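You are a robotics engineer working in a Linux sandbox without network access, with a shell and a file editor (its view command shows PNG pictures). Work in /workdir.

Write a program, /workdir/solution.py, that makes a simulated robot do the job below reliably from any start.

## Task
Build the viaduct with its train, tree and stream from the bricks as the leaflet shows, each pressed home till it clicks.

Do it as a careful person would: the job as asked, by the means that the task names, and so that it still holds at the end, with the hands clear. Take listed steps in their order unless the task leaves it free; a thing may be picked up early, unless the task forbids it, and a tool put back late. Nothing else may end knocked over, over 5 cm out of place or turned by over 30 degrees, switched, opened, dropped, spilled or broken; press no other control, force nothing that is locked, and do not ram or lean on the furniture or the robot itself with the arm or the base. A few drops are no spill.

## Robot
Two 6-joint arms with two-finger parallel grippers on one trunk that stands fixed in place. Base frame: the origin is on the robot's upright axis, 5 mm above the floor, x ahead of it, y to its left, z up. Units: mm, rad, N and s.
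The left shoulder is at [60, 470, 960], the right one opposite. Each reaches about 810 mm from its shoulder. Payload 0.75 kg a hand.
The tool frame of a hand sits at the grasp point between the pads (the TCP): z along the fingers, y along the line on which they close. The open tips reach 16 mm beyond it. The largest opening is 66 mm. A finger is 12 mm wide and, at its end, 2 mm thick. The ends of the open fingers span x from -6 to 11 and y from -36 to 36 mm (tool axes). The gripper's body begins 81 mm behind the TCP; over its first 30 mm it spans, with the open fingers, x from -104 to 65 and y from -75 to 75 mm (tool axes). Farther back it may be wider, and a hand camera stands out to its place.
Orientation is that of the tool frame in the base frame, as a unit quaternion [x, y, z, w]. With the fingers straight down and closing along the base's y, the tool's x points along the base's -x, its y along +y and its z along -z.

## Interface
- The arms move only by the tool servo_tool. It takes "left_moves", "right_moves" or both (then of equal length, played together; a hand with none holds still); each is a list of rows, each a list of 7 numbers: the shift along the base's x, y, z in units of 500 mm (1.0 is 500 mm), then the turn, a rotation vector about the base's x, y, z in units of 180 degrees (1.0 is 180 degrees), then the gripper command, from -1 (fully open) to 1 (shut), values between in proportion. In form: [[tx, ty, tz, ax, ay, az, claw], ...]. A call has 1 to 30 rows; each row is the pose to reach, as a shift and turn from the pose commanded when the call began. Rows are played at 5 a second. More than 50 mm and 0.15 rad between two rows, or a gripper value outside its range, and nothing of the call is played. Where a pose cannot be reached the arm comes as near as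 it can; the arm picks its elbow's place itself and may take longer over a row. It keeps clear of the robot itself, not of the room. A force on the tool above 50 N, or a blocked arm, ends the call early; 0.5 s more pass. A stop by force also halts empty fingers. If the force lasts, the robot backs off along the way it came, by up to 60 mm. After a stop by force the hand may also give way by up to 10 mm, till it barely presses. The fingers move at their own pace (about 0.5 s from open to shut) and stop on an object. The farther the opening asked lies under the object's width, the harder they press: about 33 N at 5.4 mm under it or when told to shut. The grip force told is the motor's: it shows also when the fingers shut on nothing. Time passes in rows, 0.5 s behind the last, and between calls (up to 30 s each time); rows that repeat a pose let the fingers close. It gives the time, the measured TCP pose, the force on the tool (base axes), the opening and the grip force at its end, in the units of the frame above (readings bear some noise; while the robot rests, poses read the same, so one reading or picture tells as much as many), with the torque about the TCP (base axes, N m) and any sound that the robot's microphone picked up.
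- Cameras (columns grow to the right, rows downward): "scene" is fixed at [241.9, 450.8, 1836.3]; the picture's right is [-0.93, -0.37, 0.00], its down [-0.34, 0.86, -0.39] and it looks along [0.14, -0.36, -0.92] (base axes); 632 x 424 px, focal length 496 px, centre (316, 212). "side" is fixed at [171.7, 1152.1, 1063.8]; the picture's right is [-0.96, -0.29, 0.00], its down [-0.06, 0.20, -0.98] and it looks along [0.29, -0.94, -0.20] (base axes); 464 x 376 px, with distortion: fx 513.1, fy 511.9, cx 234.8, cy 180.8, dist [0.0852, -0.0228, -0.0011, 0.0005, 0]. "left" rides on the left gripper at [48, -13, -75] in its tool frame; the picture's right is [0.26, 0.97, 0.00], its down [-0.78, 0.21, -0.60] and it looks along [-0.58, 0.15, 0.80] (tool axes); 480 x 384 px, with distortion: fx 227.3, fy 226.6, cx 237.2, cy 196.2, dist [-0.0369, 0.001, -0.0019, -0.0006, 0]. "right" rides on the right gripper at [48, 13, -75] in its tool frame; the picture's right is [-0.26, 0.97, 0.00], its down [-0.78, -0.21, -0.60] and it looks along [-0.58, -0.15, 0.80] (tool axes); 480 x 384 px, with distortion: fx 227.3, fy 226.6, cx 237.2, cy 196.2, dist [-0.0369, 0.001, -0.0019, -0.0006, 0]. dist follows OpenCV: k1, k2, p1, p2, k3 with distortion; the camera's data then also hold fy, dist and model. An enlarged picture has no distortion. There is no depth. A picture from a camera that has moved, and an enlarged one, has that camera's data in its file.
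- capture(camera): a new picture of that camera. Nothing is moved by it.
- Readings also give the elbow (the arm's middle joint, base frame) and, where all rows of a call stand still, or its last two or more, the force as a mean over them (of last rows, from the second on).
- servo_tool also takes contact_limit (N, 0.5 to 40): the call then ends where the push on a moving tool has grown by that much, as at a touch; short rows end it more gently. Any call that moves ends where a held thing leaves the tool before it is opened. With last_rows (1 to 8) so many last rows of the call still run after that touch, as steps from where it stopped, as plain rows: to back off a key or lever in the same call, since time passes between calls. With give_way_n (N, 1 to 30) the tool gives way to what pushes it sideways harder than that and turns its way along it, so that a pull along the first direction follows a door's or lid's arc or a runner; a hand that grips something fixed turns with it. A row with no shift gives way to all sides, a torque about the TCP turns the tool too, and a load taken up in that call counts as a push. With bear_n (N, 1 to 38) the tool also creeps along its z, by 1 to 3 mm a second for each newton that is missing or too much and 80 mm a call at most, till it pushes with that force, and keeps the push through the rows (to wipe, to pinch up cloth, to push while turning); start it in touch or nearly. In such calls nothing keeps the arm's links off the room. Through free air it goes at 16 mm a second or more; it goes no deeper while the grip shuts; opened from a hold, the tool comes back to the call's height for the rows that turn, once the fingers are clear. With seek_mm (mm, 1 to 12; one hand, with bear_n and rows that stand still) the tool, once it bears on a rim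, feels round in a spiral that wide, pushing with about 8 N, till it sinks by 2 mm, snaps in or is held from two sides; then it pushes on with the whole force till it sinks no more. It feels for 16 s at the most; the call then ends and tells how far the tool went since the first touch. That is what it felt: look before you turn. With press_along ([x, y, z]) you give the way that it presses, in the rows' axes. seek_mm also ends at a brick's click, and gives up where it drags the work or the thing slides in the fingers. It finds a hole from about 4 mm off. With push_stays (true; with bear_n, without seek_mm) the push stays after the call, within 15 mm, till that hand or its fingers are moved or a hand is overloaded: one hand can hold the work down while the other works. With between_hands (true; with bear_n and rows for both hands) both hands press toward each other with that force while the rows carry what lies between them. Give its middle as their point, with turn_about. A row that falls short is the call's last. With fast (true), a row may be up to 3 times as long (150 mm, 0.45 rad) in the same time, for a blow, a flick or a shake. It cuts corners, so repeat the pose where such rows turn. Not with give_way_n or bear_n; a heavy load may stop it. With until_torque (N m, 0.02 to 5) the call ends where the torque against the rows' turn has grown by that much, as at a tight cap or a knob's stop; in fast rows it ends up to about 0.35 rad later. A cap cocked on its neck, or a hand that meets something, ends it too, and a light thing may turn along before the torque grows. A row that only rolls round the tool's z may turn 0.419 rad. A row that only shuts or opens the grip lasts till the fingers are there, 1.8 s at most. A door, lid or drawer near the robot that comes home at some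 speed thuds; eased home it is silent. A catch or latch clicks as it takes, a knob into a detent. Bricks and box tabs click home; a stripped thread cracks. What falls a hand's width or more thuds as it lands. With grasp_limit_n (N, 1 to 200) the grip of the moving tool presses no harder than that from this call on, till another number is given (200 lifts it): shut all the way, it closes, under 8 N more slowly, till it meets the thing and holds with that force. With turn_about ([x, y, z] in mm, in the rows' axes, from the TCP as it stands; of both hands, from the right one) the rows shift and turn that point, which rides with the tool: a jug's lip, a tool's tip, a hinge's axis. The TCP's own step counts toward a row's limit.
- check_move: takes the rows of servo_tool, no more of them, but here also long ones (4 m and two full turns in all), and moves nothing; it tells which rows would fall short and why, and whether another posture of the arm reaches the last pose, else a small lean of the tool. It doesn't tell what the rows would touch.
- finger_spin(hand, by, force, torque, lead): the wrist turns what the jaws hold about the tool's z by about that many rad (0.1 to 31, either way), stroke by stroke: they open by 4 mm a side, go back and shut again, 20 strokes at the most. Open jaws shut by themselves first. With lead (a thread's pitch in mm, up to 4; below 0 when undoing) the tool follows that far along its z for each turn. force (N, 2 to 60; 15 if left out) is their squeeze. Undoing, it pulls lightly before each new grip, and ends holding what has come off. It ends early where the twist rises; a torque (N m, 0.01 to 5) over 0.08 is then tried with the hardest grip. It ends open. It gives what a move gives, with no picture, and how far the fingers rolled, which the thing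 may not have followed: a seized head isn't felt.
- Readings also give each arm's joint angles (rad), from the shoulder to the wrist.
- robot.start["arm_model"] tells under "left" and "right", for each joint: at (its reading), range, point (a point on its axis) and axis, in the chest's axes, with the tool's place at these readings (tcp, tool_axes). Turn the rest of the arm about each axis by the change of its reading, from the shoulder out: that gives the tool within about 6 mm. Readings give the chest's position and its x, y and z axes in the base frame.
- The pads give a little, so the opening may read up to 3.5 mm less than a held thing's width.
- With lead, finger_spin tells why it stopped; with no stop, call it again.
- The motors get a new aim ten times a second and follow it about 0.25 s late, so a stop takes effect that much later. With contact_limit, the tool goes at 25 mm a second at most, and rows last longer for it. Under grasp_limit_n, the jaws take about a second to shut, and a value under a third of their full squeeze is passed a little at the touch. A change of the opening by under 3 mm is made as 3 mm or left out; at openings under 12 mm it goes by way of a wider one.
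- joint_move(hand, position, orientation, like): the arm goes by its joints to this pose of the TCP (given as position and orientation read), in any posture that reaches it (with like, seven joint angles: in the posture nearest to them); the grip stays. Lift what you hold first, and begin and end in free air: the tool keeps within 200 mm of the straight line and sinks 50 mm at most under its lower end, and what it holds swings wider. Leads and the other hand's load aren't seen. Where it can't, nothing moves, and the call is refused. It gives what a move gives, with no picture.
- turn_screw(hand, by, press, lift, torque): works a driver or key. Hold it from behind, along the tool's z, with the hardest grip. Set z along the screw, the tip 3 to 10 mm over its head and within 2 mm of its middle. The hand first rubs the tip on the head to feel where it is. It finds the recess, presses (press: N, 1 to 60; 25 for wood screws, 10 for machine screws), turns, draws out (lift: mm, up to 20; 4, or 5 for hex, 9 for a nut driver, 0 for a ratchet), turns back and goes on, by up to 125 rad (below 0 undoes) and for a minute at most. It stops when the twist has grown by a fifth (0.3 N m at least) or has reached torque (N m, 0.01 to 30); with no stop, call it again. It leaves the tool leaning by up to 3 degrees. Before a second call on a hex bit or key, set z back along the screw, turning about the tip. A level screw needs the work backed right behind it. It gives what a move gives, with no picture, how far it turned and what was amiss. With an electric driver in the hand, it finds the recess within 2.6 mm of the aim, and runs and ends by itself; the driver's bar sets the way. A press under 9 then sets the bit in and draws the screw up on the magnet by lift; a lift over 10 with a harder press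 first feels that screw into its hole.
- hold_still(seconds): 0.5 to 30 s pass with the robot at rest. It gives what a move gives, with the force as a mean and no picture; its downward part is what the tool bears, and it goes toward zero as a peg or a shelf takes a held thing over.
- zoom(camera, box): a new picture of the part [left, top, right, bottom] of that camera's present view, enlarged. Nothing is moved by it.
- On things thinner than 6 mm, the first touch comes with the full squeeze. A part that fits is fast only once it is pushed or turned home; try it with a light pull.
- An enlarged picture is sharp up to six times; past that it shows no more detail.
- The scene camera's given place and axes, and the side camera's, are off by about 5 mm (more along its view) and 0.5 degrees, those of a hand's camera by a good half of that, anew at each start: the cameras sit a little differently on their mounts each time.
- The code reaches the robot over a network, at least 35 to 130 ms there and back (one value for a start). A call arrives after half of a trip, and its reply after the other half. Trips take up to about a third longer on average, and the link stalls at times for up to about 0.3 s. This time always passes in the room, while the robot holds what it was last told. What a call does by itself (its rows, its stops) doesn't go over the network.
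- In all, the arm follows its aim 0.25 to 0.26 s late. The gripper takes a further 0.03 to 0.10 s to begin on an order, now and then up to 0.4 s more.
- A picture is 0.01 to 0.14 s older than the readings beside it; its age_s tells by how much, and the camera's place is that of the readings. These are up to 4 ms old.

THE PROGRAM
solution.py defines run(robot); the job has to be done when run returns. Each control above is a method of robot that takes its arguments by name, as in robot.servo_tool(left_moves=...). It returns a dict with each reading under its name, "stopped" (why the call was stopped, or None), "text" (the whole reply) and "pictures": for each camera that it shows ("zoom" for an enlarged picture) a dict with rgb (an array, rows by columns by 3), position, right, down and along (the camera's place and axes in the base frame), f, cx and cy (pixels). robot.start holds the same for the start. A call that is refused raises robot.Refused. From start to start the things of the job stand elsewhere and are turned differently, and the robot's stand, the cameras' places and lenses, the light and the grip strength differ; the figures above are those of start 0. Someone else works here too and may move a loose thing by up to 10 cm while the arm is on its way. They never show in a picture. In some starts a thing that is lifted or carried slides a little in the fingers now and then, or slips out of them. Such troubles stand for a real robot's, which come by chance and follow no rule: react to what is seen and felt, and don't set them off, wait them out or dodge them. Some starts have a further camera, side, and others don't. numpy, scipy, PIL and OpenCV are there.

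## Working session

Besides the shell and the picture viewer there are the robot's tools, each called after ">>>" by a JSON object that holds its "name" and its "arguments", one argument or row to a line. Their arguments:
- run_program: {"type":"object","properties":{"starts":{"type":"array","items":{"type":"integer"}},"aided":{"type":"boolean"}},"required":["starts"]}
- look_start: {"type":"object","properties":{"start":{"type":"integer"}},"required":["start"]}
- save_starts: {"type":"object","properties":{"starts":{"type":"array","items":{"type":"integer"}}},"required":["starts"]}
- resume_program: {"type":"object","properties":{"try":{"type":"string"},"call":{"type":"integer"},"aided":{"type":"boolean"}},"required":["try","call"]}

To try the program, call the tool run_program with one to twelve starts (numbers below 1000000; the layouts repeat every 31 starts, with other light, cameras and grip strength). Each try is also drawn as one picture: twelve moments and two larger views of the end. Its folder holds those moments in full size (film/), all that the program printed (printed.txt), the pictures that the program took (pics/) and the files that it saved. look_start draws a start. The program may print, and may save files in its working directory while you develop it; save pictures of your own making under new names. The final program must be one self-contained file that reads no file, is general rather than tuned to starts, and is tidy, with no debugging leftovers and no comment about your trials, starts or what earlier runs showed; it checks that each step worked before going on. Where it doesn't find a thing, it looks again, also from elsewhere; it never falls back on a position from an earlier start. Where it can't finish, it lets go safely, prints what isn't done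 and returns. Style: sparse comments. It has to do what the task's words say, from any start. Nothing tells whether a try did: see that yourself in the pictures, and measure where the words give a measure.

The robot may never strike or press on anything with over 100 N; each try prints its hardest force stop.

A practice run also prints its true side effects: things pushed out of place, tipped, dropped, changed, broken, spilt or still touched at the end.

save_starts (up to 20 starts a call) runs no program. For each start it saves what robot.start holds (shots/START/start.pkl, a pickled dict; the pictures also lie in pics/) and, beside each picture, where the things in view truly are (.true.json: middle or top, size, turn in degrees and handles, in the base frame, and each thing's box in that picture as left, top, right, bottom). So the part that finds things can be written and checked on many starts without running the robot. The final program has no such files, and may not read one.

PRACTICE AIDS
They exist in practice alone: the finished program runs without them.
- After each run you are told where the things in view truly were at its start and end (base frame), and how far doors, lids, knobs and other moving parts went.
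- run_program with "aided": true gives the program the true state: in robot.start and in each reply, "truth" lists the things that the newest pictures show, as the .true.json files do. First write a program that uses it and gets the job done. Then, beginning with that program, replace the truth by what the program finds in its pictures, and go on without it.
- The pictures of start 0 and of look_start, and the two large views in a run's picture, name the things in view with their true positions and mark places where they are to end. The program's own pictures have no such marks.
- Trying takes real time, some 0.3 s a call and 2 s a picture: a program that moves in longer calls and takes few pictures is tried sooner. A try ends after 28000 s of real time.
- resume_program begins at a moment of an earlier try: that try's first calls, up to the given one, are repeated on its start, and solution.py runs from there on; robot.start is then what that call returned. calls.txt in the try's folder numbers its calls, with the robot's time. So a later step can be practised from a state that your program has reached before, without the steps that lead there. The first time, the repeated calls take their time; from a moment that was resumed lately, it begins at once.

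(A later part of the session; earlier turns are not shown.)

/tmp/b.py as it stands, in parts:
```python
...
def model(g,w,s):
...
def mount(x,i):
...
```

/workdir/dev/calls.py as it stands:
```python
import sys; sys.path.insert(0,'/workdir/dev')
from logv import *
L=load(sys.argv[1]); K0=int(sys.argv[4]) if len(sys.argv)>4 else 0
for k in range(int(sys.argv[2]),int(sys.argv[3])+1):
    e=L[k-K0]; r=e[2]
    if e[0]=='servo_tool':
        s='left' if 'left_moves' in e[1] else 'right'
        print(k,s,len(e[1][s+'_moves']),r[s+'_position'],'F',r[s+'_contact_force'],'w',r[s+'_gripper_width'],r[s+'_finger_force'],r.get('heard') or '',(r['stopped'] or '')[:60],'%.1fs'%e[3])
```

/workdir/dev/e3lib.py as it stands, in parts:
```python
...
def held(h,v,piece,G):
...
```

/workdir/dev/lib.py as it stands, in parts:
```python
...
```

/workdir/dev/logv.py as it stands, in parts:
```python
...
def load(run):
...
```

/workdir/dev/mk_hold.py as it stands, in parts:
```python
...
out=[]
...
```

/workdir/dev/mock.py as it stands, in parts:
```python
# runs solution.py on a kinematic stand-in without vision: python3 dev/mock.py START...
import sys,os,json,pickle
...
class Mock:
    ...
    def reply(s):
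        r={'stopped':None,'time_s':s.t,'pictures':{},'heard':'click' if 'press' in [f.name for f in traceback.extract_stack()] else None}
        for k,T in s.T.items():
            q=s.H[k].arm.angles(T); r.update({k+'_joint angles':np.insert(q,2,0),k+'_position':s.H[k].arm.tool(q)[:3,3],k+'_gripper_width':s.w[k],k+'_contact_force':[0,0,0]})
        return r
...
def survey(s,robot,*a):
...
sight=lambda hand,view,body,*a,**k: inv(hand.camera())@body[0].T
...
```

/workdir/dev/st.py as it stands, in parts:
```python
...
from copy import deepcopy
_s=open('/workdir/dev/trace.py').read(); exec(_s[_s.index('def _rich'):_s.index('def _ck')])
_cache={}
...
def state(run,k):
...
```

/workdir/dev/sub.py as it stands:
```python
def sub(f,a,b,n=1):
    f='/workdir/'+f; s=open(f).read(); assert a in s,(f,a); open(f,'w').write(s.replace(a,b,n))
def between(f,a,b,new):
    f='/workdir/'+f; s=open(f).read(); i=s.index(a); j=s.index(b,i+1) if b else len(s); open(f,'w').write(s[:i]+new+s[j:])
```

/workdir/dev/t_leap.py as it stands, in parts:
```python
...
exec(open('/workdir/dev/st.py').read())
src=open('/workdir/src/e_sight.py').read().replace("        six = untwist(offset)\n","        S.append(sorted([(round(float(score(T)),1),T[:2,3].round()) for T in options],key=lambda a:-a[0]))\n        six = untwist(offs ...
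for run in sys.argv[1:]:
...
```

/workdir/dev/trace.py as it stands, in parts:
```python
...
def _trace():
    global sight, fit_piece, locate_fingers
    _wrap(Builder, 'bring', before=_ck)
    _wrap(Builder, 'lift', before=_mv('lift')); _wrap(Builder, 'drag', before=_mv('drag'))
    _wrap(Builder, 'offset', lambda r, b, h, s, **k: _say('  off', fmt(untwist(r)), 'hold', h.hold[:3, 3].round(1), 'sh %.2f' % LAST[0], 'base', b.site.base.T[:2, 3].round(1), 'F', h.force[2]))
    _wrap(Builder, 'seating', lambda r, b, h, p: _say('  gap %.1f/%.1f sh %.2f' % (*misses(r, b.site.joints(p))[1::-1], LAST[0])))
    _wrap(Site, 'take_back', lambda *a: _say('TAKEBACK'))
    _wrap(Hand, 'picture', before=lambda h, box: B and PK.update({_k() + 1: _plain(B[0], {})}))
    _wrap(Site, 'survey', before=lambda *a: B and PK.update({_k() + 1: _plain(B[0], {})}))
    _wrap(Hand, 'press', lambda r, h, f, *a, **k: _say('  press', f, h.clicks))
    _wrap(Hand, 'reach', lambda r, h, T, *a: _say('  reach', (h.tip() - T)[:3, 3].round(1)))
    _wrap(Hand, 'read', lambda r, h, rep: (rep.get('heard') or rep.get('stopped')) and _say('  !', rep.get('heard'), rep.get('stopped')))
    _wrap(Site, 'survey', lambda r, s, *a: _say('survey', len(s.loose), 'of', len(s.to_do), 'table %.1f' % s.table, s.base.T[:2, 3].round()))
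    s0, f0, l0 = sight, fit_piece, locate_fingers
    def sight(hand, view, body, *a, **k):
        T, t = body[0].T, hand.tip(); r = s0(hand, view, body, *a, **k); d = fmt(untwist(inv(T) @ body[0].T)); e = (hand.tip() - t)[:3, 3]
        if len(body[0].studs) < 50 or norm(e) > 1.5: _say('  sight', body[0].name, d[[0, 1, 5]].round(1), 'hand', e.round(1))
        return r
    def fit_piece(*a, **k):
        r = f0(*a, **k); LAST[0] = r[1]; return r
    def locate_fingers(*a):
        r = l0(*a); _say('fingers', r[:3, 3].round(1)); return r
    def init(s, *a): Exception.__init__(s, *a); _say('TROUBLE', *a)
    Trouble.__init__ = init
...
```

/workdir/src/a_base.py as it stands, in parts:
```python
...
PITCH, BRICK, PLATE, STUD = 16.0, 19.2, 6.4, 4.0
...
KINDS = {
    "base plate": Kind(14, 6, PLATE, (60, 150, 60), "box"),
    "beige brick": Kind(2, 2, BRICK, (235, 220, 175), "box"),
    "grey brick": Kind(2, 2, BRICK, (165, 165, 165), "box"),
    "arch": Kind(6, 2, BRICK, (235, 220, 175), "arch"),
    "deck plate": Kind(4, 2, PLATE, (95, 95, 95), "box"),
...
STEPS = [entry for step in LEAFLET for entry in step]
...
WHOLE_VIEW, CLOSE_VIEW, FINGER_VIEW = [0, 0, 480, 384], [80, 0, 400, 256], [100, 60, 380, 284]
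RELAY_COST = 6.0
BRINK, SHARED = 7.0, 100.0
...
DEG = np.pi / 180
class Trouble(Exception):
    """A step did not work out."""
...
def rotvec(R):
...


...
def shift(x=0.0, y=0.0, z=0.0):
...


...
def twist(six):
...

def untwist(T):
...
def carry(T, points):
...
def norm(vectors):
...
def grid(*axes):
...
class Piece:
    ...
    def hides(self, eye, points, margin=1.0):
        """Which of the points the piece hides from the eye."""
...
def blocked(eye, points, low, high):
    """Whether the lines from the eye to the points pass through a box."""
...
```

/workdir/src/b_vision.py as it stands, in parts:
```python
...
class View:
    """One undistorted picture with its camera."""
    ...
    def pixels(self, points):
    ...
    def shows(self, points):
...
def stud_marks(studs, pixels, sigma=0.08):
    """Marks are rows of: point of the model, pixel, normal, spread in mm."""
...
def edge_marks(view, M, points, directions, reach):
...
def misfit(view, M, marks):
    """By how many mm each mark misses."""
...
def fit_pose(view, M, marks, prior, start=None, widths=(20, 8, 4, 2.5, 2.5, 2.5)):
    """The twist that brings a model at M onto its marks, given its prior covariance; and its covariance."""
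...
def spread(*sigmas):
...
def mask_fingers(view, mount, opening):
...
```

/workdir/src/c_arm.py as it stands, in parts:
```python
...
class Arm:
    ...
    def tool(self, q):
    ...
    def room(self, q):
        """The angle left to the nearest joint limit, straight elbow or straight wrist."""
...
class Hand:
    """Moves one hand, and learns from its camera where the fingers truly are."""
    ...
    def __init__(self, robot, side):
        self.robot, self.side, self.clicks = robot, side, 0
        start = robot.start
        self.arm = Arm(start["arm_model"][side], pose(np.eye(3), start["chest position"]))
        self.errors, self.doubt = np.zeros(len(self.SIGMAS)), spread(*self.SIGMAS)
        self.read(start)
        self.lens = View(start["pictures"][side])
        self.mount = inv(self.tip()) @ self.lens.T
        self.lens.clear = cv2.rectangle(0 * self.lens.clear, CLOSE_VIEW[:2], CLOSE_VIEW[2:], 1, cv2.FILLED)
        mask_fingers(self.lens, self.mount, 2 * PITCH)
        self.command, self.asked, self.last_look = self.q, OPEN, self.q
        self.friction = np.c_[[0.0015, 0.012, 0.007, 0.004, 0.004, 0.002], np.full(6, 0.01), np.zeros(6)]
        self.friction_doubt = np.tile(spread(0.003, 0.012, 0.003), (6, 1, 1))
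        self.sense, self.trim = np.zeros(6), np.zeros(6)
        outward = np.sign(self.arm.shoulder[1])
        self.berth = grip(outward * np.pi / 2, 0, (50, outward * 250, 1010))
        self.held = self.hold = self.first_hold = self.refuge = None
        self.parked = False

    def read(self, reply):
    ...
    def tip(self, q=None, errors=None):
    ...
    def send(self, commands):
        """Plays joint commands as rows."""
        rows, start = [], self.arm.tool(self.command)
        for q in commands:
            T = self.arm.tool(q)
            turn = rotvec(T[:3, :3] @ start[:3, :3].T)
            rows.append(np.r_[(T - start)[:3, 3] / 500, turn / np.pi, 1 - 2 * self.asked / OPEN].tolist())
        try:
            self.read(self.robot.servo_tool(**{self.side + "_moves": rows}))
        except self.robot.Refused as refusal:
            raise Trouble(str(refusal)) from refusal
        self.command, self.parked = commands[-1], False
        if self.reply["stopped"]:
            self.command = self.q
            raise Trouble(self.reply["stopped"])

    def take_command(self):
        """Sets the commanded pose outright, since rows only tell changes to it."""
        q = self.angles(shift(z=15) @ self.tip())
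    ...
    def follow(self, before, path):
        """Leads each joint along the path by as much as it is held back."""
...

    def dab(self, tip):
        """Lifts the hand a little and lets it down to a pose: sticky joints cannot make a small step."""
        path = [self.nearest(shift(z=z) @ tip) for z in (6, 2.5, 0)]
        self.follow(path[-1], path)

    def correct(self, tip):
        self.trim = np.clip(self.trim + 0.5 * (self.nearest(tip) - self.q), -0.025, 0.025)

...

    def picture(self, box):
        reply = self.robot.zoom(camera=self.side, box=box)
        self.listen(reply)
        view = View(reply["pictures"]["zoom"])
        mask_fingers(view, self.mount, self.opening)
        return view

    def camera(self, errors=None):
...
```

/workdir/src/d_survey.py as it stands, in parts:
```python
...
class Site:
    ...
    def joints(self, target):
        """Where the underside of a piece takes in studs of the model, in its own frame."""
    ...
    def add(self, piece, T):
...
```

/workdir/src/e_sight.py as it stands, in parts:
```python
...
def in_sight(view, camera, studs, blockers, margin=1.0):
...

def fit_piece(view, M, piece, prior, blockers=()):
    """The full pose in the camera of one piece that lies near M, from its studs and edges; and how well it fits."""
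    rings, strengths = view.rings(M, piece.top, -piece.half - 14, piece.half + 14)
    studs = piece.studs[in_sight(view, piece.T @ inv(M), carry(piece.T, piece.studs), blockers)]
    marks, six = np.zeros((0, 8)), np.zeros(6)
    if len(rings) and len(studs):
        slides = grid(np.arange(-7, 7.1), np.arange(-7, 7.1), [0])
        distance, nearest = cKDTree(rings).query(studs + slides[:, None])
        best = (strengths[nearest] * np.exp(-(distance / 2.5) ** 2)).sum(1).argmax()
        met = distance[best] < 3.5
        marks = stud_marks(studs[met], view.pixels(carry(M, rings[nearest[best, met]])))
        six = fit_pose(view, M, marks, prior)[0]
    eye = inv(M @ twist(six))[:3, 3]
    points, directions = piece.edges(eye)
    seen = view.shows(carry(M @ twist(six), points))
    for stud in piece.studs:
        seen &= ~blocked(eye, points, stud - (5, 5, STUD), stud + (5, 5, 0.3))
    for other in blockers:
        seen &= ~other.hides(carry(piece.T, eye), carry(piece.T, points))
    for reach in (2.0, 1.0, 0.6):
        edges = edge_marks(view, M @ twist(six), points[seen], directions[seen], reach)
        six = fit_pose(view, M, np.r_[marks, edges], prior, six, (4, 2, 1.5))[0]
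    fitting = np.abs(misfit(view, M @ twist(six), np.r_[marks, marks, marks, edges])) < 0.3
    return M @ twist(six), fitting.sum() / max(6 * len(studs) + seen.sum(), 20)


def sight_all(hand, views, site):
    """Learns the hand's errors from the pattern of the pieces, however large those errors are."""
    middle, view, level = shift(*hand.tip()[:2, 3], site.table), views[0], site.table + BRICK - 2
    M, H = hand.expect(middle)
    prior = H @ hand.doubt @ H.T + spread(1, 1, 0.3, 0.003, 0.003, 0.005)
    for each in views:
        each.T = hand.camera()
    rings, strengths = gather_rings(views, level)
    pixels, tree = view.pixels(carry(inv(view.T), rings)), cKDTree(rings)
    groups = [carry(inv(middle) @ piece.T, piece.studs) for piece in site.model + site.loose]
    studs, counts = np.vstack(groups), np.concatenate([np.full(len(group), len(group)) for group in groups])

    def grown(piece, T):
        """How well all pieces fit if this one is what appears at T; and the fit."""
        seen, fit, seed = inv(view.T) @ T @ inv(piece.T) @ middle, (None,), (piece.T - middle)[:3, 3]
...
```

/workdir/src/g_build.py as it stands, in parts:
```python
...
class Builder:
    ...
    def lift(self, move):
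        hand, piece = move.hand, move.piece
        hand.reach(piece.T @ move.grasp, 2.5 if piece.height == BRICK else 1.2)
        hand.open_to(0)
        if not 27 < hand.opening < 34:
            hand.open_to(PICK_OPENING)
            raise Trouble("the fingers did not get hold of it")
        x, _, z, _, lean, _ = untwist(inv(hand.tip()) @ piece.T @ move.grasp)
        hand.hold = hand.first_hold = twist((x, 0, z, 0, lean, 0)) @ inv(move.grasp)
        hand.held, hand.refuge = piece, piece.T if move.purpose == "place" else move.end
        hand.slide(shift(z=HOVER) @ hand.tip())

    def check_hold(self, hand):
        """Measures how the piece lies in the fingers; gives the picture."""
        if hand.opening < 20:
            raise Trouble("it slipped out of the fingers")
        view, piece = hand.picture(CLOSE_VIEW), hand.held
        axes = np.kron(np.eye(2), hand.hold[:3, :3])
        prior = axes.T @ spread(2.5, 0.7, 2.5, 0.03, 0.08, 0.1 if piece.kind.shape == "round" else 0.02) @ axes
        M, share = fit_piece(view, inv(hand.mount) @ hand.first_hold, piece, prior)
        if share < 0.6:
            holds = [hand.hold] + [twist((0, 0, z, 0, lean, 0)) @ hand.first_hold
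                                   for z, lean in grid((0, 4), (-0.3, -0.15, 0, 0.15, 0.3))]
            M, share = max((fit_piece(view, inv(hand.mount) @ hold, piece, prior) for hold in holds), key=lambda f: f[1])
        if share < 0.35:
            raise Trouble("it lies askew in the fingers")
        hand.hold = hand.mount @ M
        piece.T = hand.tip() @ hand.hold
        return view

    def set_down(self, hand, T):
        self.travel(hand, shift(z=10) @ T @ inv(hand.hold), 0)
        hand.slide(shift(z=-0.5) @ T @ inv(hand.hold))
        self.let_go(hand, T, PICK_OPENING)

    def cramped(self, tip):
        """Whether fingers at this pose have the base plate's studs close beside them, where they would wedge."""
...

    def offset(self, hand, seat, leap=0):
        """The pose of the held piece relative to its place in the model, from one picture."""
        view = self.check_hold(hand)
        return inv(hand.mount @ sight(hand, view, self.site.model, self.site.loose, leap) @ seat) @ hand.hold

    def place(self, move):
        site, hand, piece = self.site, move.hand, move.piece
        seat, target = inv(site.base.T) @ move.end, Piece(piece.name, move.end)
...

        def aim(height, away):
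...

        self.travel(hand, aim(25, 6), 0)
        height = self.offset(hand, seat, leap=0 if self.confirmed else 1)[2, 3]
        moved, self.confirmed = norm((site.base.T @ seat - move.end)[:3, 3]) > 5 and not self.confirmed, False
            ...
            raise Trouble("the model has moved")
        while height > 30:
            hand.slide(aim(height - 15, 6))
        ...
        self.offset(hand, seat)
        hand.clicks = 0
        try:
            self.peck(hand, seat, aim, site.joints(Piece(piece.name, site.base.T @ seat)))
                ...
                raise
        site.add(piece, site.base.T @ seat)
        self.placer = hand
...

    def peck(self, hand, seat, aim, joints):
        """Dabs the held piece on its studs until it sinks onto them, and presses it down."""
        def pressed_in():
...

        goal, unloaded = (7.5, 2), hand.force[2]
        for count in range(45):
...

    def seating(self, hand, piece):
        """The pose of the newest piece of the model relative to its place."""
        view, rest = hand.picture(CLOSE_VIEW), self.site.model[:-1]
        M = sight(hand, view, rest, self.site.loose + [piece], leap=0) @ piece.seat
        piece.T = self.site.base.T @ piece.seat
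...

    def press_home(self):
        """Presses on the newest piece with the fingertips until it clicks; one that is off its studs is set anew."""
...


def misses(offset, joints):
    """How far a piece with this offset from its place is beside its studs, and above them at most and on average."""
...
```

View /workdir/pics/m.png

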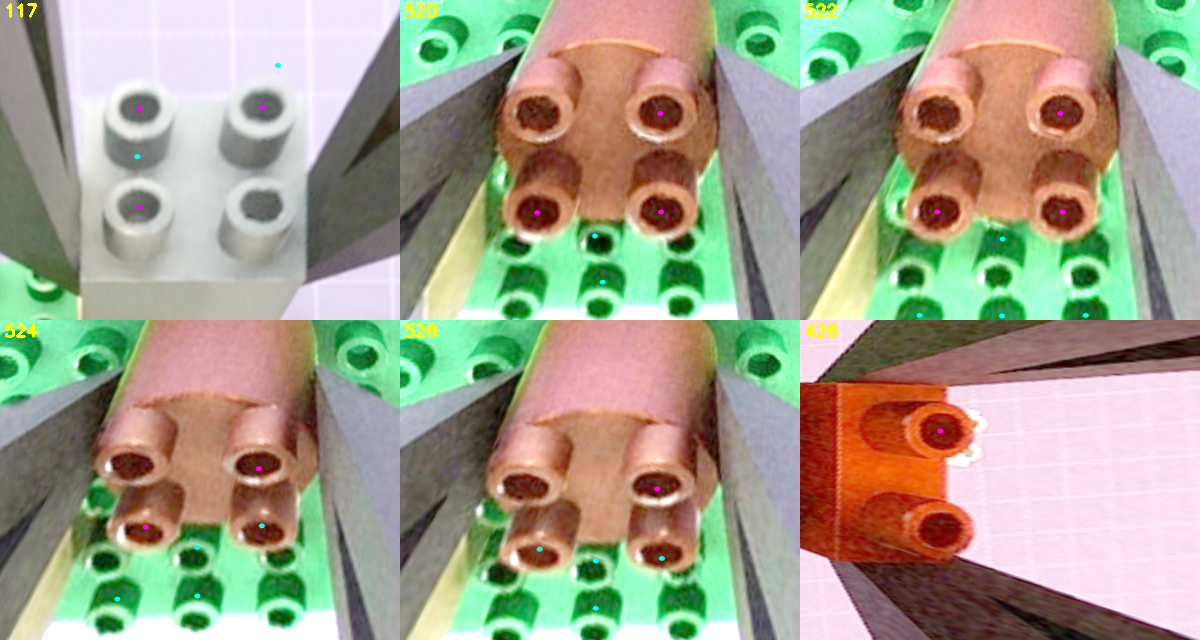

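```bash
cd /workdir && cat > dev/t_hold.py <<'E'
# benchmark of hold measurement on /tmp/hold.pkl: python3 dev/t_hold.py VARIANT
exec(open('/workdir/dev/st.py').read())
from multiprocessing import Pool
cv2.setNumThreads(1)
D=pickle.load(open('/tmp/hold.pkl','rb')); V=sys.argv[1]
def one(c):
    piece=Piece(c['name'],np.eye(4)); H=first=c['first']; mount=c['mount']; out=[]
    h=Hand.__new__(Hand); h.held=piece; h.mount=mount; h.hold=first; h.first_hold=first; h.holds=[first]; h.tip=lambda:np.eye(4)
    for k,p,opening,F in c['pics']:
        v=View({**p,'rgb':cv2.imdecode(p['rgb'],1)[...,::-1].copy()})
        if V=='old': mask_fingers(v,mount,opening)
        if V in('old','nomask'):
            axes=np.kron(np.eye(2),H[:3,:3]); prior=axes.T@spread(2.5,.7,2.5,.03,.08,.1 if piece.kind.shape=='round' else .02)@axes
            M,s=fit_piece(v,inv(mount)@first,piece,prior); H=mount@M
        else: H,s=measure_hold(h,v); h.note_hold(H)
        out.append(np.r_[H[:3,3],rotvec(H[:3,:3]@first[:3,:3].T)/DEG,s,F,k])
    return np.array(out)
if __name__=='__main__':
    with Pool(2) as P: R=P.map(one,D,4)
    pickle.dump(R,open(f'/tmp/hold_{V}.pkl','wb'))
    for name in list(KINDS)[1:]:
        A=[r for c,r in zip(D,R) if c['name']==name and len(r)>3]
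        air=np.vstack([r[:3]-np.median(r[:3],0) for r in A]); al=np.vstack([r-np.median(r,0) for r in A]); q=np.concatenate([r[:,6] for r in A])
        print('%-8s air rms %s max %.1f | all >1.5mm %d/%d | q 1%% %.2f 10%% %.2f 50%% %.2f'%(name[:8],np.sqrt((air[:,:6]**2).mean(0)),norm(air[:,:3]).max(),(norm(al[:,:3])>1.5).sum(),len(al),*np.percentile(q,[1,10,50])))
E
time python3 dev/t_hold.py old; python3 dev/t_hold.py nomask
```

```text
beige br air rms [0.05 0.04 0.06 0.1  0.14 0.07] max 0.6 | all >1.5mm 4/498 | q 1% 0.75 10% 0.92 50% 0.99
grey bri air rms [0.12 0.17 0.2  0.37 0.26 0.18] max 1.7 | all >1.5mm 9/487 | q 1% 0.77 10% 0.88 50% 0.97
arch     air rms [0.03 0.03 0.04 0.07 0.04 0.02] max 0.4 | all >1.5mm 1/296 | q 1% 0.85 10% 0.92 50% 0.99
deck pla air rms [0.07 0.06 0.14 0.2  0.17 0.09] max 1.0 | all >1.5mm 10/341 | q 1% 0.81 10% 0.90 50% 0.95
yellow b air rms [0.04 0.1  0.13 0.22 0.12 0.08] max 0.6 | all >1.5mm 0/130 | q 1% 0.79 10% 0.84 50% 0.96
black br air rms [0.46 0.11 0.17 0.27 1.22 0.11] max 3.6 | all >1.5mm 3/139 | q 1% 0.64 10% 0.75 50% 0.91
red bric air rms [0.06 0.09 0.17 0.23 0.19 0.11] max 0.8 | all >1.5mm 0/115 | q 1% 0.83 10% 0.89 50% 0.97
red slop air rms [0.09 0.09 0.22 0.23 0.5  0.22] max 0.8 | all >1.5mm 17/178 | q 1% 0.69 10% 0.77 50% 0.86
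white pl air rms [0.03 0.03 0.06 0.09 0.11 0.06] max 0.2 | all >1.5mm 0/101 | q 1% 0.84 10% 0.87 50% 0.99
blue pla air rms [0.11 0.08 0.18 0.35 0.19 0.07] max 0.6 | all >1.5mm 2/254 | q 1% 0.85 10% 0.90 50% 0.97
brown ro air rms [0.23 0.14 0.31 0.33 0.39 0.14] max 1.7 | all >1.5mm 4/154 | q 1% 0.63 10% 0.87 50% 0.95
lime rou air rms [0.24 0.05 0.17 0.16 0.53 0.13] max 1.6 | all >1.5mm 2/113 | q 1% 0.77 10% 0.85 50% 0.95
beige br air rms [0.02 0.03 0.06 0.07 0.09 0.05] max 0.3 | all >1.5mm 1/498 | q 1% 0.87 10% 0.95 50% 0.99
grey bri air rms [0.12 0.12 0.17 0.25 0.26 0.11] max 1.7 | all >1.5mm 4/487 | q 1% 0.77 10% 0.89 50% 0.96
arch     air rms [0.03 0.02 0.04 0.06 0.04 0.02] max 0.4 | all >1.5mm 1/296 | q 1% 0.86 10% 0.92 50% 0.98
deck pla air rms [0.06 0.05 0.11 0.17 0.13 0.07] max 0.7 | all >1.5mm 10/341 | q 1% 0.84 10% 0.90 50% 0.95
yellow b air rms [0.03 0.1  0.09 0.24 0.1  0.09] max 0.7 | all >1.5mm 0/130 | q 1% 0.74 10% 0.84 50% 0.94
black br air rms [0.45 0.12 0.34 0.3  1.3  0.1 ] max 4.3 | all >1.5mm 4/139 | q 1% 0.61 10% 0.78 50% 0.91
red bric air rms [0.05 0.06 0.13 0.17 0.14 0.1 ] max 0.6 | all >1.5mm 0/115 | q 1% 0.85 10% 0.88 50% 0.96
red slop air rms [0.11 0.1  0.21 0.23 0.44 0.28] max 1.1 | all >1.5mm 2/178 | q 1% 0.73 10% 0.79 50% 0.87
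white pl air rms [0.03 0.02 0.05 0.07 0.1  0.05] max 0.2 | all >1.5mm 0/101 | q 1% 0.83 10% 0.89 50% 0.97
blue pla air rms [0.09 0.06 0.15 0.26 0.19 0.05] max 0.5 | all >1.5mm 0/254 | q 1% 0.80 10% 0.87 50% 0.93
brown ro air rms [0.13 0.12 0.21 0.28 0.28 0.17] max 1.1 | all >1.5mm 2/154 | q 1% 0.69 10% 0.85 50% 0.93
lime rou air rms [0.11 0.05 0.14 0.12 0.22 0.08] max 0.7 | all >1.5mm 0/113 | q 1% 0.81 10% 0.88 50% 0.94
real	0m19.152s
user	0m35.515s
sys	0m2.093s
```

```bash
cd /workdir && cat > /tmp/e.py <<'E'
import sys; sys.path.insert(0,'/workdir/dev')
from sub import *
e='src/e_sight.py'
between(e,'def fit_piece','def sight_all','''def fit_piece(view, M, piece, prior, blockers=()):
    """The full pose in the camera of one piece that lies near M, from its studs and edges; and how well it fits."""
    rings, strengths = view.rings(M, piece.top, -piece.half - 14, piece.half + 14, least=0.5)
    studs = piece.studs[in_sight(view, piece.T @ inv(M), carry(piece.T, piece.studs), blockers)]
    marks, six, clearness = np.zeros((0, 8)), np.zeros(6), np.zeros(0)
    if len(rings) and len(studs):
        slides = grid(np.arange(-7, 7.1), np.arange(-7, 7.1), [0])
        distance, nearest = cKDTree(rings).query(studs + slides[:, None])
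        best = (strengths[nearest] ** 2 * np.exp(-(distance / 2.5) ** 2)).sum(1).argmax()
        met = distance[best] < 3.5
        marks = stud_marks(studs[met], view.pixels(carry(M, rings[nearest[best, met]])))
        six = fit_pose(view, M, marks, prior)[0]
        clearness = np.tile(strengths[nearest[best, met]], 2) / (2 * len(studs))
    eye = inv(M @ twist(six))[:3, 3]
    points, directions = piece.edges(eye)
    seen = view.shows(carry(M @ twist(six), points))
    for stud in piece.studs:
        seen &= ~blocked(eye, points, stud - (5, 5, STUD), stud + (5, 5, 0.3))
    for other in blockers:
        seen &= ~other.hides(carry(piece.T, eye), carry(piece.T, points))
    for reach in (2.0, 1.0, 0.6):
        edges = edge_marks(view, M @ twist(six), points[seen], directions[seen], reach)
        six = fit_pose(view, M, np.r_[marks, edges], prior, six, (4, 2, 1.5))[0]
    M = M @ twist(six)
    on_studs, on_edges = (np.exp(-(misfit(view, M, part) / 0.35) ** 2) for part in (marks, edges))
    return M, (on_studs @ clearness + on_edges.sum() / max(seen.sum(), 10)) / 2


def search_piece(view, M, piece, prior, changes, blockers=()):
    """Like fit_piece; where that fits badly, it also starts from poses changed by the given twists."""
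    fit = fit_piece(view, M, piece, prior, blockers)
    if fit[1] < GOOD_FIT or norm((fit[0] - M)[:3, 3]) > 1:
        other = max((fit_piece(view, M @ change, piece, prior, blockers) for change in changes), key=lambda f: f[1])
        other = fit_piece(view, other[0], piece, prior, blockers)
        if other[1] > fit[1] + 0.03:
            return other
    return fit


def measure_hold(hand, view):
    """How the held piece lies in the fingers, and how well that fits the picture."""
    view, piece, hold = copy(view), hand.held, hand.hold
    view.clear = np.ones_like(view.clear)
    axes = np.kron(np.eye(2), hold[:3, :3])
    prior = axes.T @ spread(SX, 0.7, SX, 0.03, SL, 0.1 if piece.kind.shape == "round" else 0.02) @ axes
    changes = [inv(hold) @ twist((0, 0, z, 0, lean, 0)) @ hold for z, lean in grid((-3, 0, 3), np.arange(-2, 3) * 0.13)]
    M, quality = search_piece(view, inv(hand.mount) @ hold, piece, prior, changes)
    return hand.mount @ M, quality


''')
sub('src/c_arm.py','''    def picture(self, box):''','''    def note_hold(self, hold):
        """Keeps a steady value of the hold: a piece may slide and pitch in the pads, but springs back sideways."""
        self.holds.append(hold)
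        changes = np.array([untwist(each @ inv(self.holds[0])) for each in self.holds[1:]])
        steady = np.where((1, 0, 1, 0, 1, self.held.kind.shape == "round"),
                          np.median(changes[-3:], 0), np.median(changes[:3], 0))
        self.hold = twist(steady) @ self.holds[0]

    def picture(self, box):''')
E
python3 /tmp/e.py; sed -i 's/^D=pickle.load/import os; SX,SL,GOOD_FIT=eval(os.environ.get("P","1,.05,.75"))\nD=pickle.load/' dev/t_hold.py; time python3 dev/t_hold.py new;  P=2,.08,.75 python3 dev/t_hold.py new2
```

```text
beige br air rms [0.03 0.03 0.06 0.08 0.1  0.05] max 0.3 | all >1.5mm 1/498 | q 1% 0.82 10% 0.89 50% 0.96
grey bri air rms [0.1  0.12 0.15 0.26 0.23 0.11] max 1.0 | all >1.5mm 1/487 | q 1% 0.77 10% 0.85 50% 0.93
arch     air rms [0.03 0.02 0.04 0.06 0.04 0.02] max 0.3 | all >1.5mm 1/296 | q 1% 0.79 10% 0.85 50% 0.94
deck pla air rms [0.06 0.05 0.1  0.17 0.13 0.06] max 0.7 | all >1.5mm 10/341 | q 1% 0.76 10% 0.83 50% 0.89
yellow b air rms [0.03 0.12 0.09 0.29 0.11 0.08] max 0.7 | all >1.5mm 0/130 | q 1% 0.70 10% 0.75 50% 0.87
black br air rms [0.06 0.09 0.07 0.26 0.15 0.09] max 0.4 | all >1.5mm 0/139 | q 1% 0.63 10% 0.67 50% 0.79
red bric air rms [0.05 0.05 0.11 0.15 0.13 0.11] max 0.6 | all >1.5mm 0/115 | q 1% 0.75 10% 0.83 50% 0.87
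red slop air rms [0.13 0.11 0.23 0.36 0.61 0.29] max 1.4 | all >1.5mm 3/178 | q 1% 0.63 10% 0.70 50% 0.78
white pl air rms [0.02 0.02 0.05 0.07 0.1  0.04] max 0.2 | all >1.5mm 0/101 | q 1% 0.84 10% 0.87 50% 0.91
blue pla air rms [0.08 0.05 0.14 0.24 0.18 0.05] max 0.5 | all >1.5mm 0/254 | q 1% 0.78 10% 0.82 50% 0.87
brown ro air rms [0.12 0.11 0.21 0.25 0.22 0.16] max 1.1 | all >1.5mm 2/154 | q 1% 0.75 10% 0.78 50% 0.83
lime rou air rms [0.1  0.05 0.12 0.14 0.2  0.09] max 0.7 | all >1.5mm 0/113 | q 1% 0.80 10% 0.84 50% 0.92
beige br air rms [0.03 0.03 0.06 0.08 0.09 0.05] max 0.3 | all >1.5mm 1/498 | q 1% 0.80 10% 0.89 50% 0.96
grey bri air rms [0.15 0.12 0.17 0.26 0.3  0.11] max 2.2 | all >1.5mm 4/487 | q 1% 0.76 10% 0.85 50% 0.93
arch     air rms [0.03 0.02 0.04 0.06 0.04 0.02] max 0.3 | all >1.5mm 1/296 | q 1% 0.78 10% 0.85 50% 0.94
deck pla air rms [0.06 0.05 0.1  0.17 0.13 0.06] max 0.6 | all >1.5mm 10/341 | q 1% 0.77 10% 0.82 50% 0.89
yellow b air rms [0.04 0.12 0.09 0.29 0.11 0.08] max 0.7 | all >1.5mm 0/130 | q 1% 0.71 10% 0.74 50% 0.87
black br air rms [0.05 0.09 0.07 0.25 0.15 0.09] max 0.3 | all >1.5mm 0/139 | q 1% 0.63 10% 0.67 50% 0.79
red bric air rms [0.06 0.05 0.12 0.14 0.13 0.11] max 0.6 | all >1.5mm 0/115 | q 1% 0.74 10% 0.83 50% 0.87
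red slop air rms [0.33 0.13 0.21 0.4  0.87 0.32] max 2.6 | all >1.5mm 9/178 | q 1% 0.62 10% 0.70 50% 0.78
white pl air rms [0.02 0.02 0.05 0.07 0.1  0.04] max 0.2 | all >1.5mm 0/101 | q 1% 0.84 10% 0.87 50% 0.91
blue pla air rms [0.09 0.05 0.15 0.24 0.19 0.05] max 0.5 | all >1.5mm 0/254 | q 1% 0.78 10% 0.82 50% 0.87
brown ro air rms [0.11 0.11 0.2  0.25 0.25 0.16] max 1.1 | all >1.5mm 2/154 | q 1% 0.75 10% 0.78 50% 0.83
lime rou air rms [0.1  0.06 0.14 0.13 0.22 0.08] max 0.7 | all >1.5mm 0/113 | q 1% 0.80 10% 0.84 50% 0.92
real	0m41.890s
user	1m20.278s
sys	0m2.199s
```

```bash
cd /workdir && sed -i 's/spread(SX, 0.7, SX, 0.03, SL,/spread(1, 0.7, 1, 0.03, 0.05,/' src/e_sight.py && sed -i 's/^RELAY_COST = 6.0/RELAY_COST, GOOD_FIT = 6.0, 0.75/' src/a_base.py && cat > /tmp/a.py <<'E'
import pickle,numpy as np
np.set_printoptions(suppress=True,precision=1,linewidth=200)
D=pickle.load(open('/tmp/hold.pkl','rb'));R=pickle.load(open('/tmp/hold_new.pkl','rb'))
for c,r in zip(D,R):
    d=r-np.median(r[:3],0); bad=(np.linalg.norm(d[:,:3],axis=1)>1.8)|(np.abs(d[:,4])>6)
    if bad.any(): print(c['run'],c['name'],len(r),[(int(r[i,8]),d[i,:6].round(1).tolist(),round(float(r[i,6]),2)) for i in np.flatnonzero(bad)[[0,-1]]])
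    f=r[0,:3]-c['first'][:3,3]
    if np.linalg.norm(f)>3 or abs(r[0,4])>4: print('   first',c['run'],c['name'],int(r[0,8]),f,r[0,3:7])
E
python3 /tmp/a.py;  cat > /tmp/a.py <<'E'
exec(open('/workdir/dev/st.py').read())
for k in range(516,526,2):
    b,h,v=state('023_start68',k); print(k,h.q.round(3),h.arm.room(h.q).round(2),((h.command-h.q)*1000).round(),(h.trim*1000).round())
print(h.friction.T*1000)
E
python3 /tmp/a.py; python3 dev/calls.py 023_start68 515 526 | cut -c1-100
```

```text
   first 021_start33 red brick 394 [-0.  -0.1  3.3] [ 0.4 -0.6 -0.6  0.9]
   first 021_start33 blue plate 467 [0.4 0.1 3.8] [-0.2  1.  -0.2  0.8]
021_start57 deck plate 7 [(306, [-0.3, -0.0, -2.8, 0.2, 0.1, -0.1], 0.83), (308, [-0.3, -0.0, -2.8, 0.2, 0.2, -0.2], 0.85)]
021_start57 deck plate 8 [(366, [-0.4, 0.1, -2.7, -0.1, 0.3, -0.0], 0.87), (368, [-0.3, 0.0, -2.8, -0.0, 0.4, -0.1], 0.88)]
021_start57 deck plate 5 [(404, [-0.7, -0.0, -2.4, -0.6, -1.3, 0.0], 0.8), (404, [-0.7, -0.0, -2.4, -0.6, -1.3, 0.0], 0.8)]
   first 021_start61 yellow brick 360 [ 0.2 -0.1  3.3] [0.3 0.1 0.  0.9]
022_start72 black brick 14 [(427, [0.0, -1.2, -1.6, 3.9, -0.3, -0.2], 0.75), (427, [0.0, -1.2, -1.6, 3.9, -0.3, -0.2], 0.75)]
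022_start75 red slope 6 [(471, [-3.2, -0.6, 0.5, 1.2, -7.8, 0.0], 0.72), (473, [-3.8, -0.3, 0.7, 0.3, -9.1, -0.3], 0.76)]
022_start79 grey brick 14 [(164, [1.6, -1.3, -1.1, 3.0, 3.2, 0.3], 0.73), (164, [1.6, -1.3, -1.1, 3.0, 3.2, 0.3], 0.73)]
   first 022_start82 beige brick 44 [-0.3  0.1  3.4] [-0.  -0.2 -0.1  1. ]
   first 023_start67 beige brick 36 [ 2.5 -0.  -1.6] [ 0.6  1.  -1.   1. ]
   first 023_start67 red brick 411 [-0.3  0.1  4.3] [ 0.3  0.9 -0.2  0.8]
023_start67 red slope 11 [(443, [-1.5, 0.3, 1.7, 0.3, -1.7, 0.8], 0.74), (443, [-1.5, 0.3, 1.7, 0.3, -1.7, 0.8], 0.74)]
023_start68 deck plate 7 [(253, [0.0, 0.1, -3.7, -0.4, 0.3, -0.1], 0.95), (255, [0.0, 0.0, -3.7, -0.3, 0.3, -0.0], 0.95)]
023_start68 deck plate 6 [(291, [-0.1, 0.0, -3.8, -0.6, -0.0, -0.1], 0.93), (293, [-0.1, -0.0, -3.8, -0.6, 0.1, -0.1], 0.92)]
   first 023_start68 white plate 457 [-0.4  0.   3.2] [ 0.4 -2.9 -0.1  1. ]
023_start68 brown round brick 6 [(524, [1.8, 0.1, -1.5, 0.3, 11.1, 0.8], 0.79), (526, [1.0, 0.2, -3.7, -0.0, 11.4, 0.8], 0.81)]
   first 023_start78 black brick 369 [-0.  -0.2  6.3] [1.6 0.7 0.1 0.7]
   first 023_start80 beige brick 86 [ 0.1 -0.1  3.2] [-0.3 -0.9 -0.3  1. ]
023_start81 arch 8 [(282, [2.1, -0.2, -0.5, 0.6, 7.7, 0.3], 0.96), (282, [2.1, -0.2, -0.5, 0.6, 7.7, 0.3], 0.96)]
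023_start81 arch 3 [(369, [2.3, -0.1, 0.9, 0.4, 9.2, 0.1], 0.97), (373, [-2.3, 0.2, -1.4, -0.7, -10.1, -0.4], 1.04)]
023_start87 grey brick 14 [(166, [0.9, -1.1, -1.2, 2.5, 1.3, 0.6], 0.77), (166, [0.9, -1.1, -1.2, 2.5, 1.3, 0.6], 0.77)]
516 [ 0.51  0.74  1.37  0.13  1.36 -2.94] 0.11 [ 4. -7.  2.  4. -3. -1.] [0. 0. 0. 0. 0. 0.]
518 [ 0.52  0.77  1.36  0.12  1.35 -2.94] 0.12 [  2.  -5. -12.   2.  -0.   4.] [0. 0. 0. 0. 0. 0.]
520 [ 0.52  0.77  1.36  0.12  1.34 -2.93] 0.13 [ 3. -6.  1.  3. -6. -1.] [0. 0. 0. 0. 0. 0.]
522 [ 0.51  0.78  1.36  0.13  1.32 -2.94] 0.11 [-1. -3. -0.  5. -2. -5.] [-3.  1.  4.  6. -1. -7.]
524 [ 0.51  0.81  1.33  0.13  1.38 -2.92] 0.13 [  0.  -0.  -2.   1. -10.   6.] [-3. 12. -5.  4. 16.  3.]
[[ 2.56 14.22  5.33  1.59  2.81  2.4 ]
 [10.   22.82  3.4  21.32  2.79  9.99]
 [ 1.37  3.78 -2.99  1.09 -0.27  1.16]]
515 left 23 [431.0, 232.6, 800.4] F [1.5, -0.9, 1.7] w 30.0 32.9   6.8s
517 left 3 [431.0, 231.7, 786.0] F [-4.2, 3.0, 2.2] w 30.0 33.0   2.0s
519 left 3 [433.2, 231.0, 785.0] F [0.2, 1.4, 2.0] w 30.0 32.8   2.0s
521 left 3 [432.6, 230.8, 779.3] F [1.1, -0.7, 5.2] w 30.0 33.2   1.9s
523 left 3 [427.2, 233.1, 776.6] F [-6.1, 2.8, 10.5] w 30.0 33.0   3.0s
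525 left 6 [426.8, 233.4, 774.5] F [-1.6, 0.9, -0.8] w 30.2 33.2   5.5s
```

```bash
cd /workdir; cat > /tmp/a.py <<'E'
exec(open('/workdir/dev/st.py').read())
J=[]
for run in sorted(glob.glob('/workdir/runs/02[23]_*')):
    K0,PK=pickle.load(open(run+'/pk.pkl','rb')); ks=sorted(PK); out=[]
    tr={int(l.split()[0][1:]):l.split()[1] for l in open(run+'/trace.txt') if l.startswith('#') and l.split()[1] in('off','gap')}
    for a,b in zip(ks,ks[1:]):
        if a not in tr: continue
        A,B=(PK[k]['site']['base']['T'] for k in (a,b)); n=len(PK[a]['site']['model'])-1-(tr[a]=='gap'); e=STEPS[min(n,18)]
        P=np.array([(e[1]-7)*16,(e[2]-3)*16,0]); d=norm(carry(A,P)-carry(B,P)); J.append(d)
        if d>3.5: out.append('%d%s:%.0f'%(a,tr[a][0],d))
    print(run[-2:],*out)
print(np.percentile(J,[50,90,99]))
E
python3 /tmp/a.py
```

```text
69
70 69o:4 71o:4 180o:7 440o:7 448o:6 454o:4 456o:7 458o:4 462o:8 476o:6 484o:8 490o:4 500o:9 502o:6
72 69o:4
75
77
79 174o:4
82
86
67
68
73
76 218g:6 242g:8 273g:7 343o:7
78
80 244g:4
81 151o:4 153o:4 155o:4 157o:5 159o:6 161o:7 163o:7 165o:9 241o:16 282o:5
83
84 587g:4
85 209o:4
87
89
[0.3  1.4  3.76]
```

```bash
cd /workdir && cat > /tmp/e.py <<'E'
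import sys; sys.path.insert(0,'/workdir/dev')
from sub import *
c='src/c_arm.py'; g='src/g_build.py'
sub(c,'''        rows, start = [], self.arm.tool(self.command)
        for q in commands:''','''        rows, start = [], self.arm.tool(self.command)
        commands = np.clip(commands, *(self.arm.limits + (0.004, -0.004)).T)
        for q in commands:''')
sub(c,'''            raise Trouble(self.reply["stopped"])
''','''            raise Trouble(self.reply["stopped"])
        if "out of reach" in self.reply["text"]:
            raise Trouble("the arm fell short")
''')
between(c,'    def dab(self','    def correct','''    def dab(self, tip):
        """Lifts the hand clear and lets it down to a pose: sticky joints cannot make a small step."""
        straight_up = shift(z=max((tip - self.tip())[2, 3] + 10, 4)) @ self.tip()
        self.follow(self.q, [self.nearest(T) for T in [straight_up] + [shift(z=z) @ tip for z in (10.5, 6, 2.5, 0)]])

''')
between(g,'    def check_hold','    def set_down','')
between(g,'    def offset(self','    def place(','''    def sight_model(self, hand, view, body, others, leap=0):
        """The model's pose in the camera. Its studs all look alike, so a large shift calls for a new survey."""
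        before, confirmed, self.confirmed = self.site.base.T, self.confirmed, False
        M, spot = sight(hand, view, body, others, 0 if confirmed else leap), hand.tip()[:3, 3]
        if norm(carry(self.site.base.T @ inv(before), spot) - spot) > 5.3 and not confirmed:
            raise Trouble("the model has moved")
        return M

    def offset(self, hand, seat, leap=0):
        """The pose of the held piece relative to its place in the model, from one picture."""
        if hand.opening < 20:
            raise Trouble("it slipped out of the fingers")
        view = hand.picture(CLOSE_VIEW)
        hold, quality = measure_hold(hand, view)
        if quality < POOR_FIT:
            raise Trouble("it lies askew in the fingers")
        hand.note_hold(hold)
        hand.held.T = hand.tip() @ hold
        return inv(hand.mount @ self.sight_model(hand, view, self.site.model, self.site.loose, leap) @ seat) @ hold

''')
between(g,'        height = self.offset(hand, seat, leap=0 if','        while height > 30','''        height = self.offset(hand, seat, leap=1)[2, 3]
''')
between(g,'        hand.clicks = 0\n','        site.add(piece','''        hand.clicks, joints = 0, site.joints(Piece(piece.name, site.base.T @ seat))
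        try:
            self.peck(hand, seat, aim, joints)
        except Trouble:
            # A piece that may have sunk onto its studs is left there, or it would take the model up with it.
            wide, _, height = misses(inv(site.base.T @ seat) @ hand.tip() @ hand.hold, joints)
            if hand.clicks < 1 and (height > STUD + 1 or wide > 2.5 and height > STUD - 1) or hand.opening < 20:
                raise
''')
between(g,'        goal, unloaded = (7.5, 2)','    def seating','''        goal, unloaded, start = (7.5, 2), hand.force[2], self.site.base.T @ seat
        for count in range(40):
            hand.dab(aim(*goal))
            load = max(hand.force[2] - unloaded - 1, 0)
            wide, highest, height = misses(self.offset(hand, seat), joints)
            if height > 15 or load > (12 if height > 8 else 25):
                raise Trouble("something is in the way")
            resting = height < STUD + 0.7 or height < STUD + 2 and load > 3
            if highest < STUD - 0.25 and wide < 2 or resting and wide < 0.45 + 0.02 * count:
                if self.cramped(aim(STUD, 0)) or pressed_in():
                    return
            elif wide > 9 or norm((self.site.base.T @ seat - start)[:3, 3]) > 20:
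                break
            else:
                hand.correct(aim(goal[0] + resting * load / 2, goal[1]))
                if wide < 3 or count > 1:
                    goal = 2.1, 0.2
        raise Trouble("it does not find its studs")

''')
between(g,'        M = sight(hand, view, rest,','    def press_home','''        M = self.sight_model(hand, view, rest, self.site.loose + [piece]) @ piece.seat
        piece.T = self.site.base.T @ piece.seat
        changes = [shift(*change) for change in grid((-4, 0, 4), (-4, 0, 4), [STUD])]
        found, quality = search_piece(view, M, piece, spread(0.3, 0.3, 2, 0.03, 0.03, 0.01), changes, rest)
        return inv(M) @ found

''')
sub(g,'''        hand.hold = hand.first_hold = twist((x, 0, z, 0, lean, 0)) @ inv(move.grasp)
        hand.held, hand.refuge = piece, piece.T if''','''        hand.held, hand.hold = piece, twist((x, 0, z, 0, lean, 0)) @ inv(move.grasp)
        hand.holds, hand.refuge = [hand.hold], piece.T if''')
sub(c,'self.held = self.hold = self.first_hold = self.refuge = None','self.held = self.hold = self.holds = self.refuge = None')
sub('src/a_base.py','RELAY_COST, GOOD_FIT = 6.0, 0.75','RELAY_COST, GOOD_FIT, POOR_FIT = 6.0, 0.75, 0.4')
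sub('dev/mock.py',"'pictures':{},","'pictures':{},'text':'',")
sub('dev/trace.py','global sight, fit_piece, locate_fingers','global sight, search_piece, locate_fingers')
sub('dev/trace.py','s0, f0, l0 = sight, fit_piece,','s0, f0, l0 = sight, search_piece,')
sub('dev/trace.py','    def fit_piece(*a, **k):','    def search_piece(*a, **k):')
E
python3 /tmp/e.py; cat > dev/t_seat.py <<'E'
# t_seat.py RUN.. : seating re-evaluated; prints odd ones and quality range
exec(open('/workdir/dev/st.py').read())
s0=search_piece; Q=[0]
def search_piece(*a): r=s0(*a); Q[0]=r[1]; return r
for run in sys.argv[1:]:
    out=[];qs=[]
    for l in open(f'/workdir/runs/{run}/trace.txt'):
        w=l.split()
        if len(w)<2 or w[1]!='gap': continue
        k=int(w[0][1:]); b,h,v=state(run,k); b.robot.k-=1; p=b.site.model[-1]; b.confirmed=True
        wide,high,_=misses(b.seating(h,p),b.site.joints(p)); qs.append(Q[0])
        if Q[0]<.6 or wide>1.5 or (h.clicks>0 and abs(high)>2) or abs(high-float(w[2].split('/')[0]))>1.5: out.append('#%d %s c%d %s->%.1f/%.1f q%.2f'%(k,p.name[:5],h.clicks,w[2],high,wide,Q[0]))
    print(run,'%.2f'%np.median(qs),*out,sep=' | ')
E
(python3 dev/t_seat.py 023_start{68,76,67,73,78,80} > /tmp/o1 & python3 dev/t_seat.py 023_start{83,84,85,87,89} 021_start57 022_start75 >/tmp/o2; wait); cat /tmp/o1 /tmp/o2
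```

```text
023_start68 | 0.94 | #529 brown c0 -3.1/0.2->3.7/4.6 q0.81 | #535 brown c0 -3.9/0.4->3.7/4.3 q0.77 | #541 brown c0 6.1/1.4->3.3/4.1 q0.79 | #547 brown c0 6.2/1.4->3.0/4.2 q0.77 | #553 brown c0 6.1/1.5->3.1/4.2 q0.85 | #559 brown c0 6.1/1.4->3.2/4.0 q0.78
023_start76 | 0.50 | #187 beige c0 -4.7/0.7->4.9/5.7 q0.40 | #218 beige c0 -1.3/0.7->6.4/5.4 q0.42 | #224 beige c0 6.2/1.0->6.2/1.1 q0.52 | #230 beige c0 -5.4/0.8->4.2/4.1 q0.42 | #242 beige c0 0.2/0.2->8.1/6.0 q0.39 | #273 beige c0 2.8/0.7->3.1/3.9 q0.43 | #285 beige c0 3.8/0.4->3.8/0.4 q0.48 | #297 beige c0 3.7/0.8->3.6/0.7 q0.45 | #309 beige c0 4.1/0.7->2.0/5.8 q0.49 | #321 beige c0 3.7/0.3->1.9/5.9 q0.46 | #333 beige c0 3.4/0.9->1.8/5.5 q0.51
023_start67 | 0.87 | #102 beige c1 2.1/0.3->2.1/0.3 q1.10
023_start73 | 0.96 | #272 deck  c1 2.0/1.0->2.0/1.0 q0.82 | #291 deck  c1 2.0/0.9->2.1/0.9 q0.91 | #314 deck  c1 1.9/0.8->2.0/0.9 q0.92
023_start78 | 0.98 | #453 red s c0 1.3/1.5->1.2/1.5 q0.83
023_start80 | 0.91 | #285 deck  c1 1.9/0.5->2.1/0.6 q0.85 | #308 yello c1 -0.8/1.2->-1.7/1.7 q0.73 | #372 red s c1 -1.2/0.4->-0.4/2.0 q0.89
023_start83 | 0.98 | #384 red s c1 1.7/1.9->2.3/2.4 q0.87
023_start84 | 0.96 | #581 lime  c0 5.3/1.6->10.0/5.4 q0.56 | #587 lime  c0 -2.5/0.6->10.3/5.7 q0.53 | #593 lime  c0 -3.8/0.8->-6.9/1.1 q0.35 | #599 lime  c0 -9.6/0.5->-8.6/0.3 q0.32 | #605 lime  c0 -7.5/0.8->1.6/6.2 q0.37 | #611 lime  c0 -4.4/0.8->-5.7/0.3 q0.32
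023_start85 | 0.95 | #399 red b c1 -0.7/0.5->-1.8/2.0 q0.78
023_start87 | 0.99 | #457 red s c0 1.6/2.0->1.6/2.0 q0.82 | #463 red s c1 1.2/1.8->1.2/1.8 q0.72
023_start89 | 0.96 | #431 red s c0 2.3/1.8->2.8/1.8 q0.87 | #438 red s c1 2.5/1.8->2.4/1.9 q0.88
021_start57 | 0.89 | #96 beige c1 2.11->2.1/0.5 q0.97 | #493 yello c1 -0.44->-0.3/1.5 q0.70 | #591 red s c1 0.34->2.9/1.5 q0.74
022_start75 | 0.94 | #477 red s c1 2.6/0.2->3.1/3.6 q0.77
```

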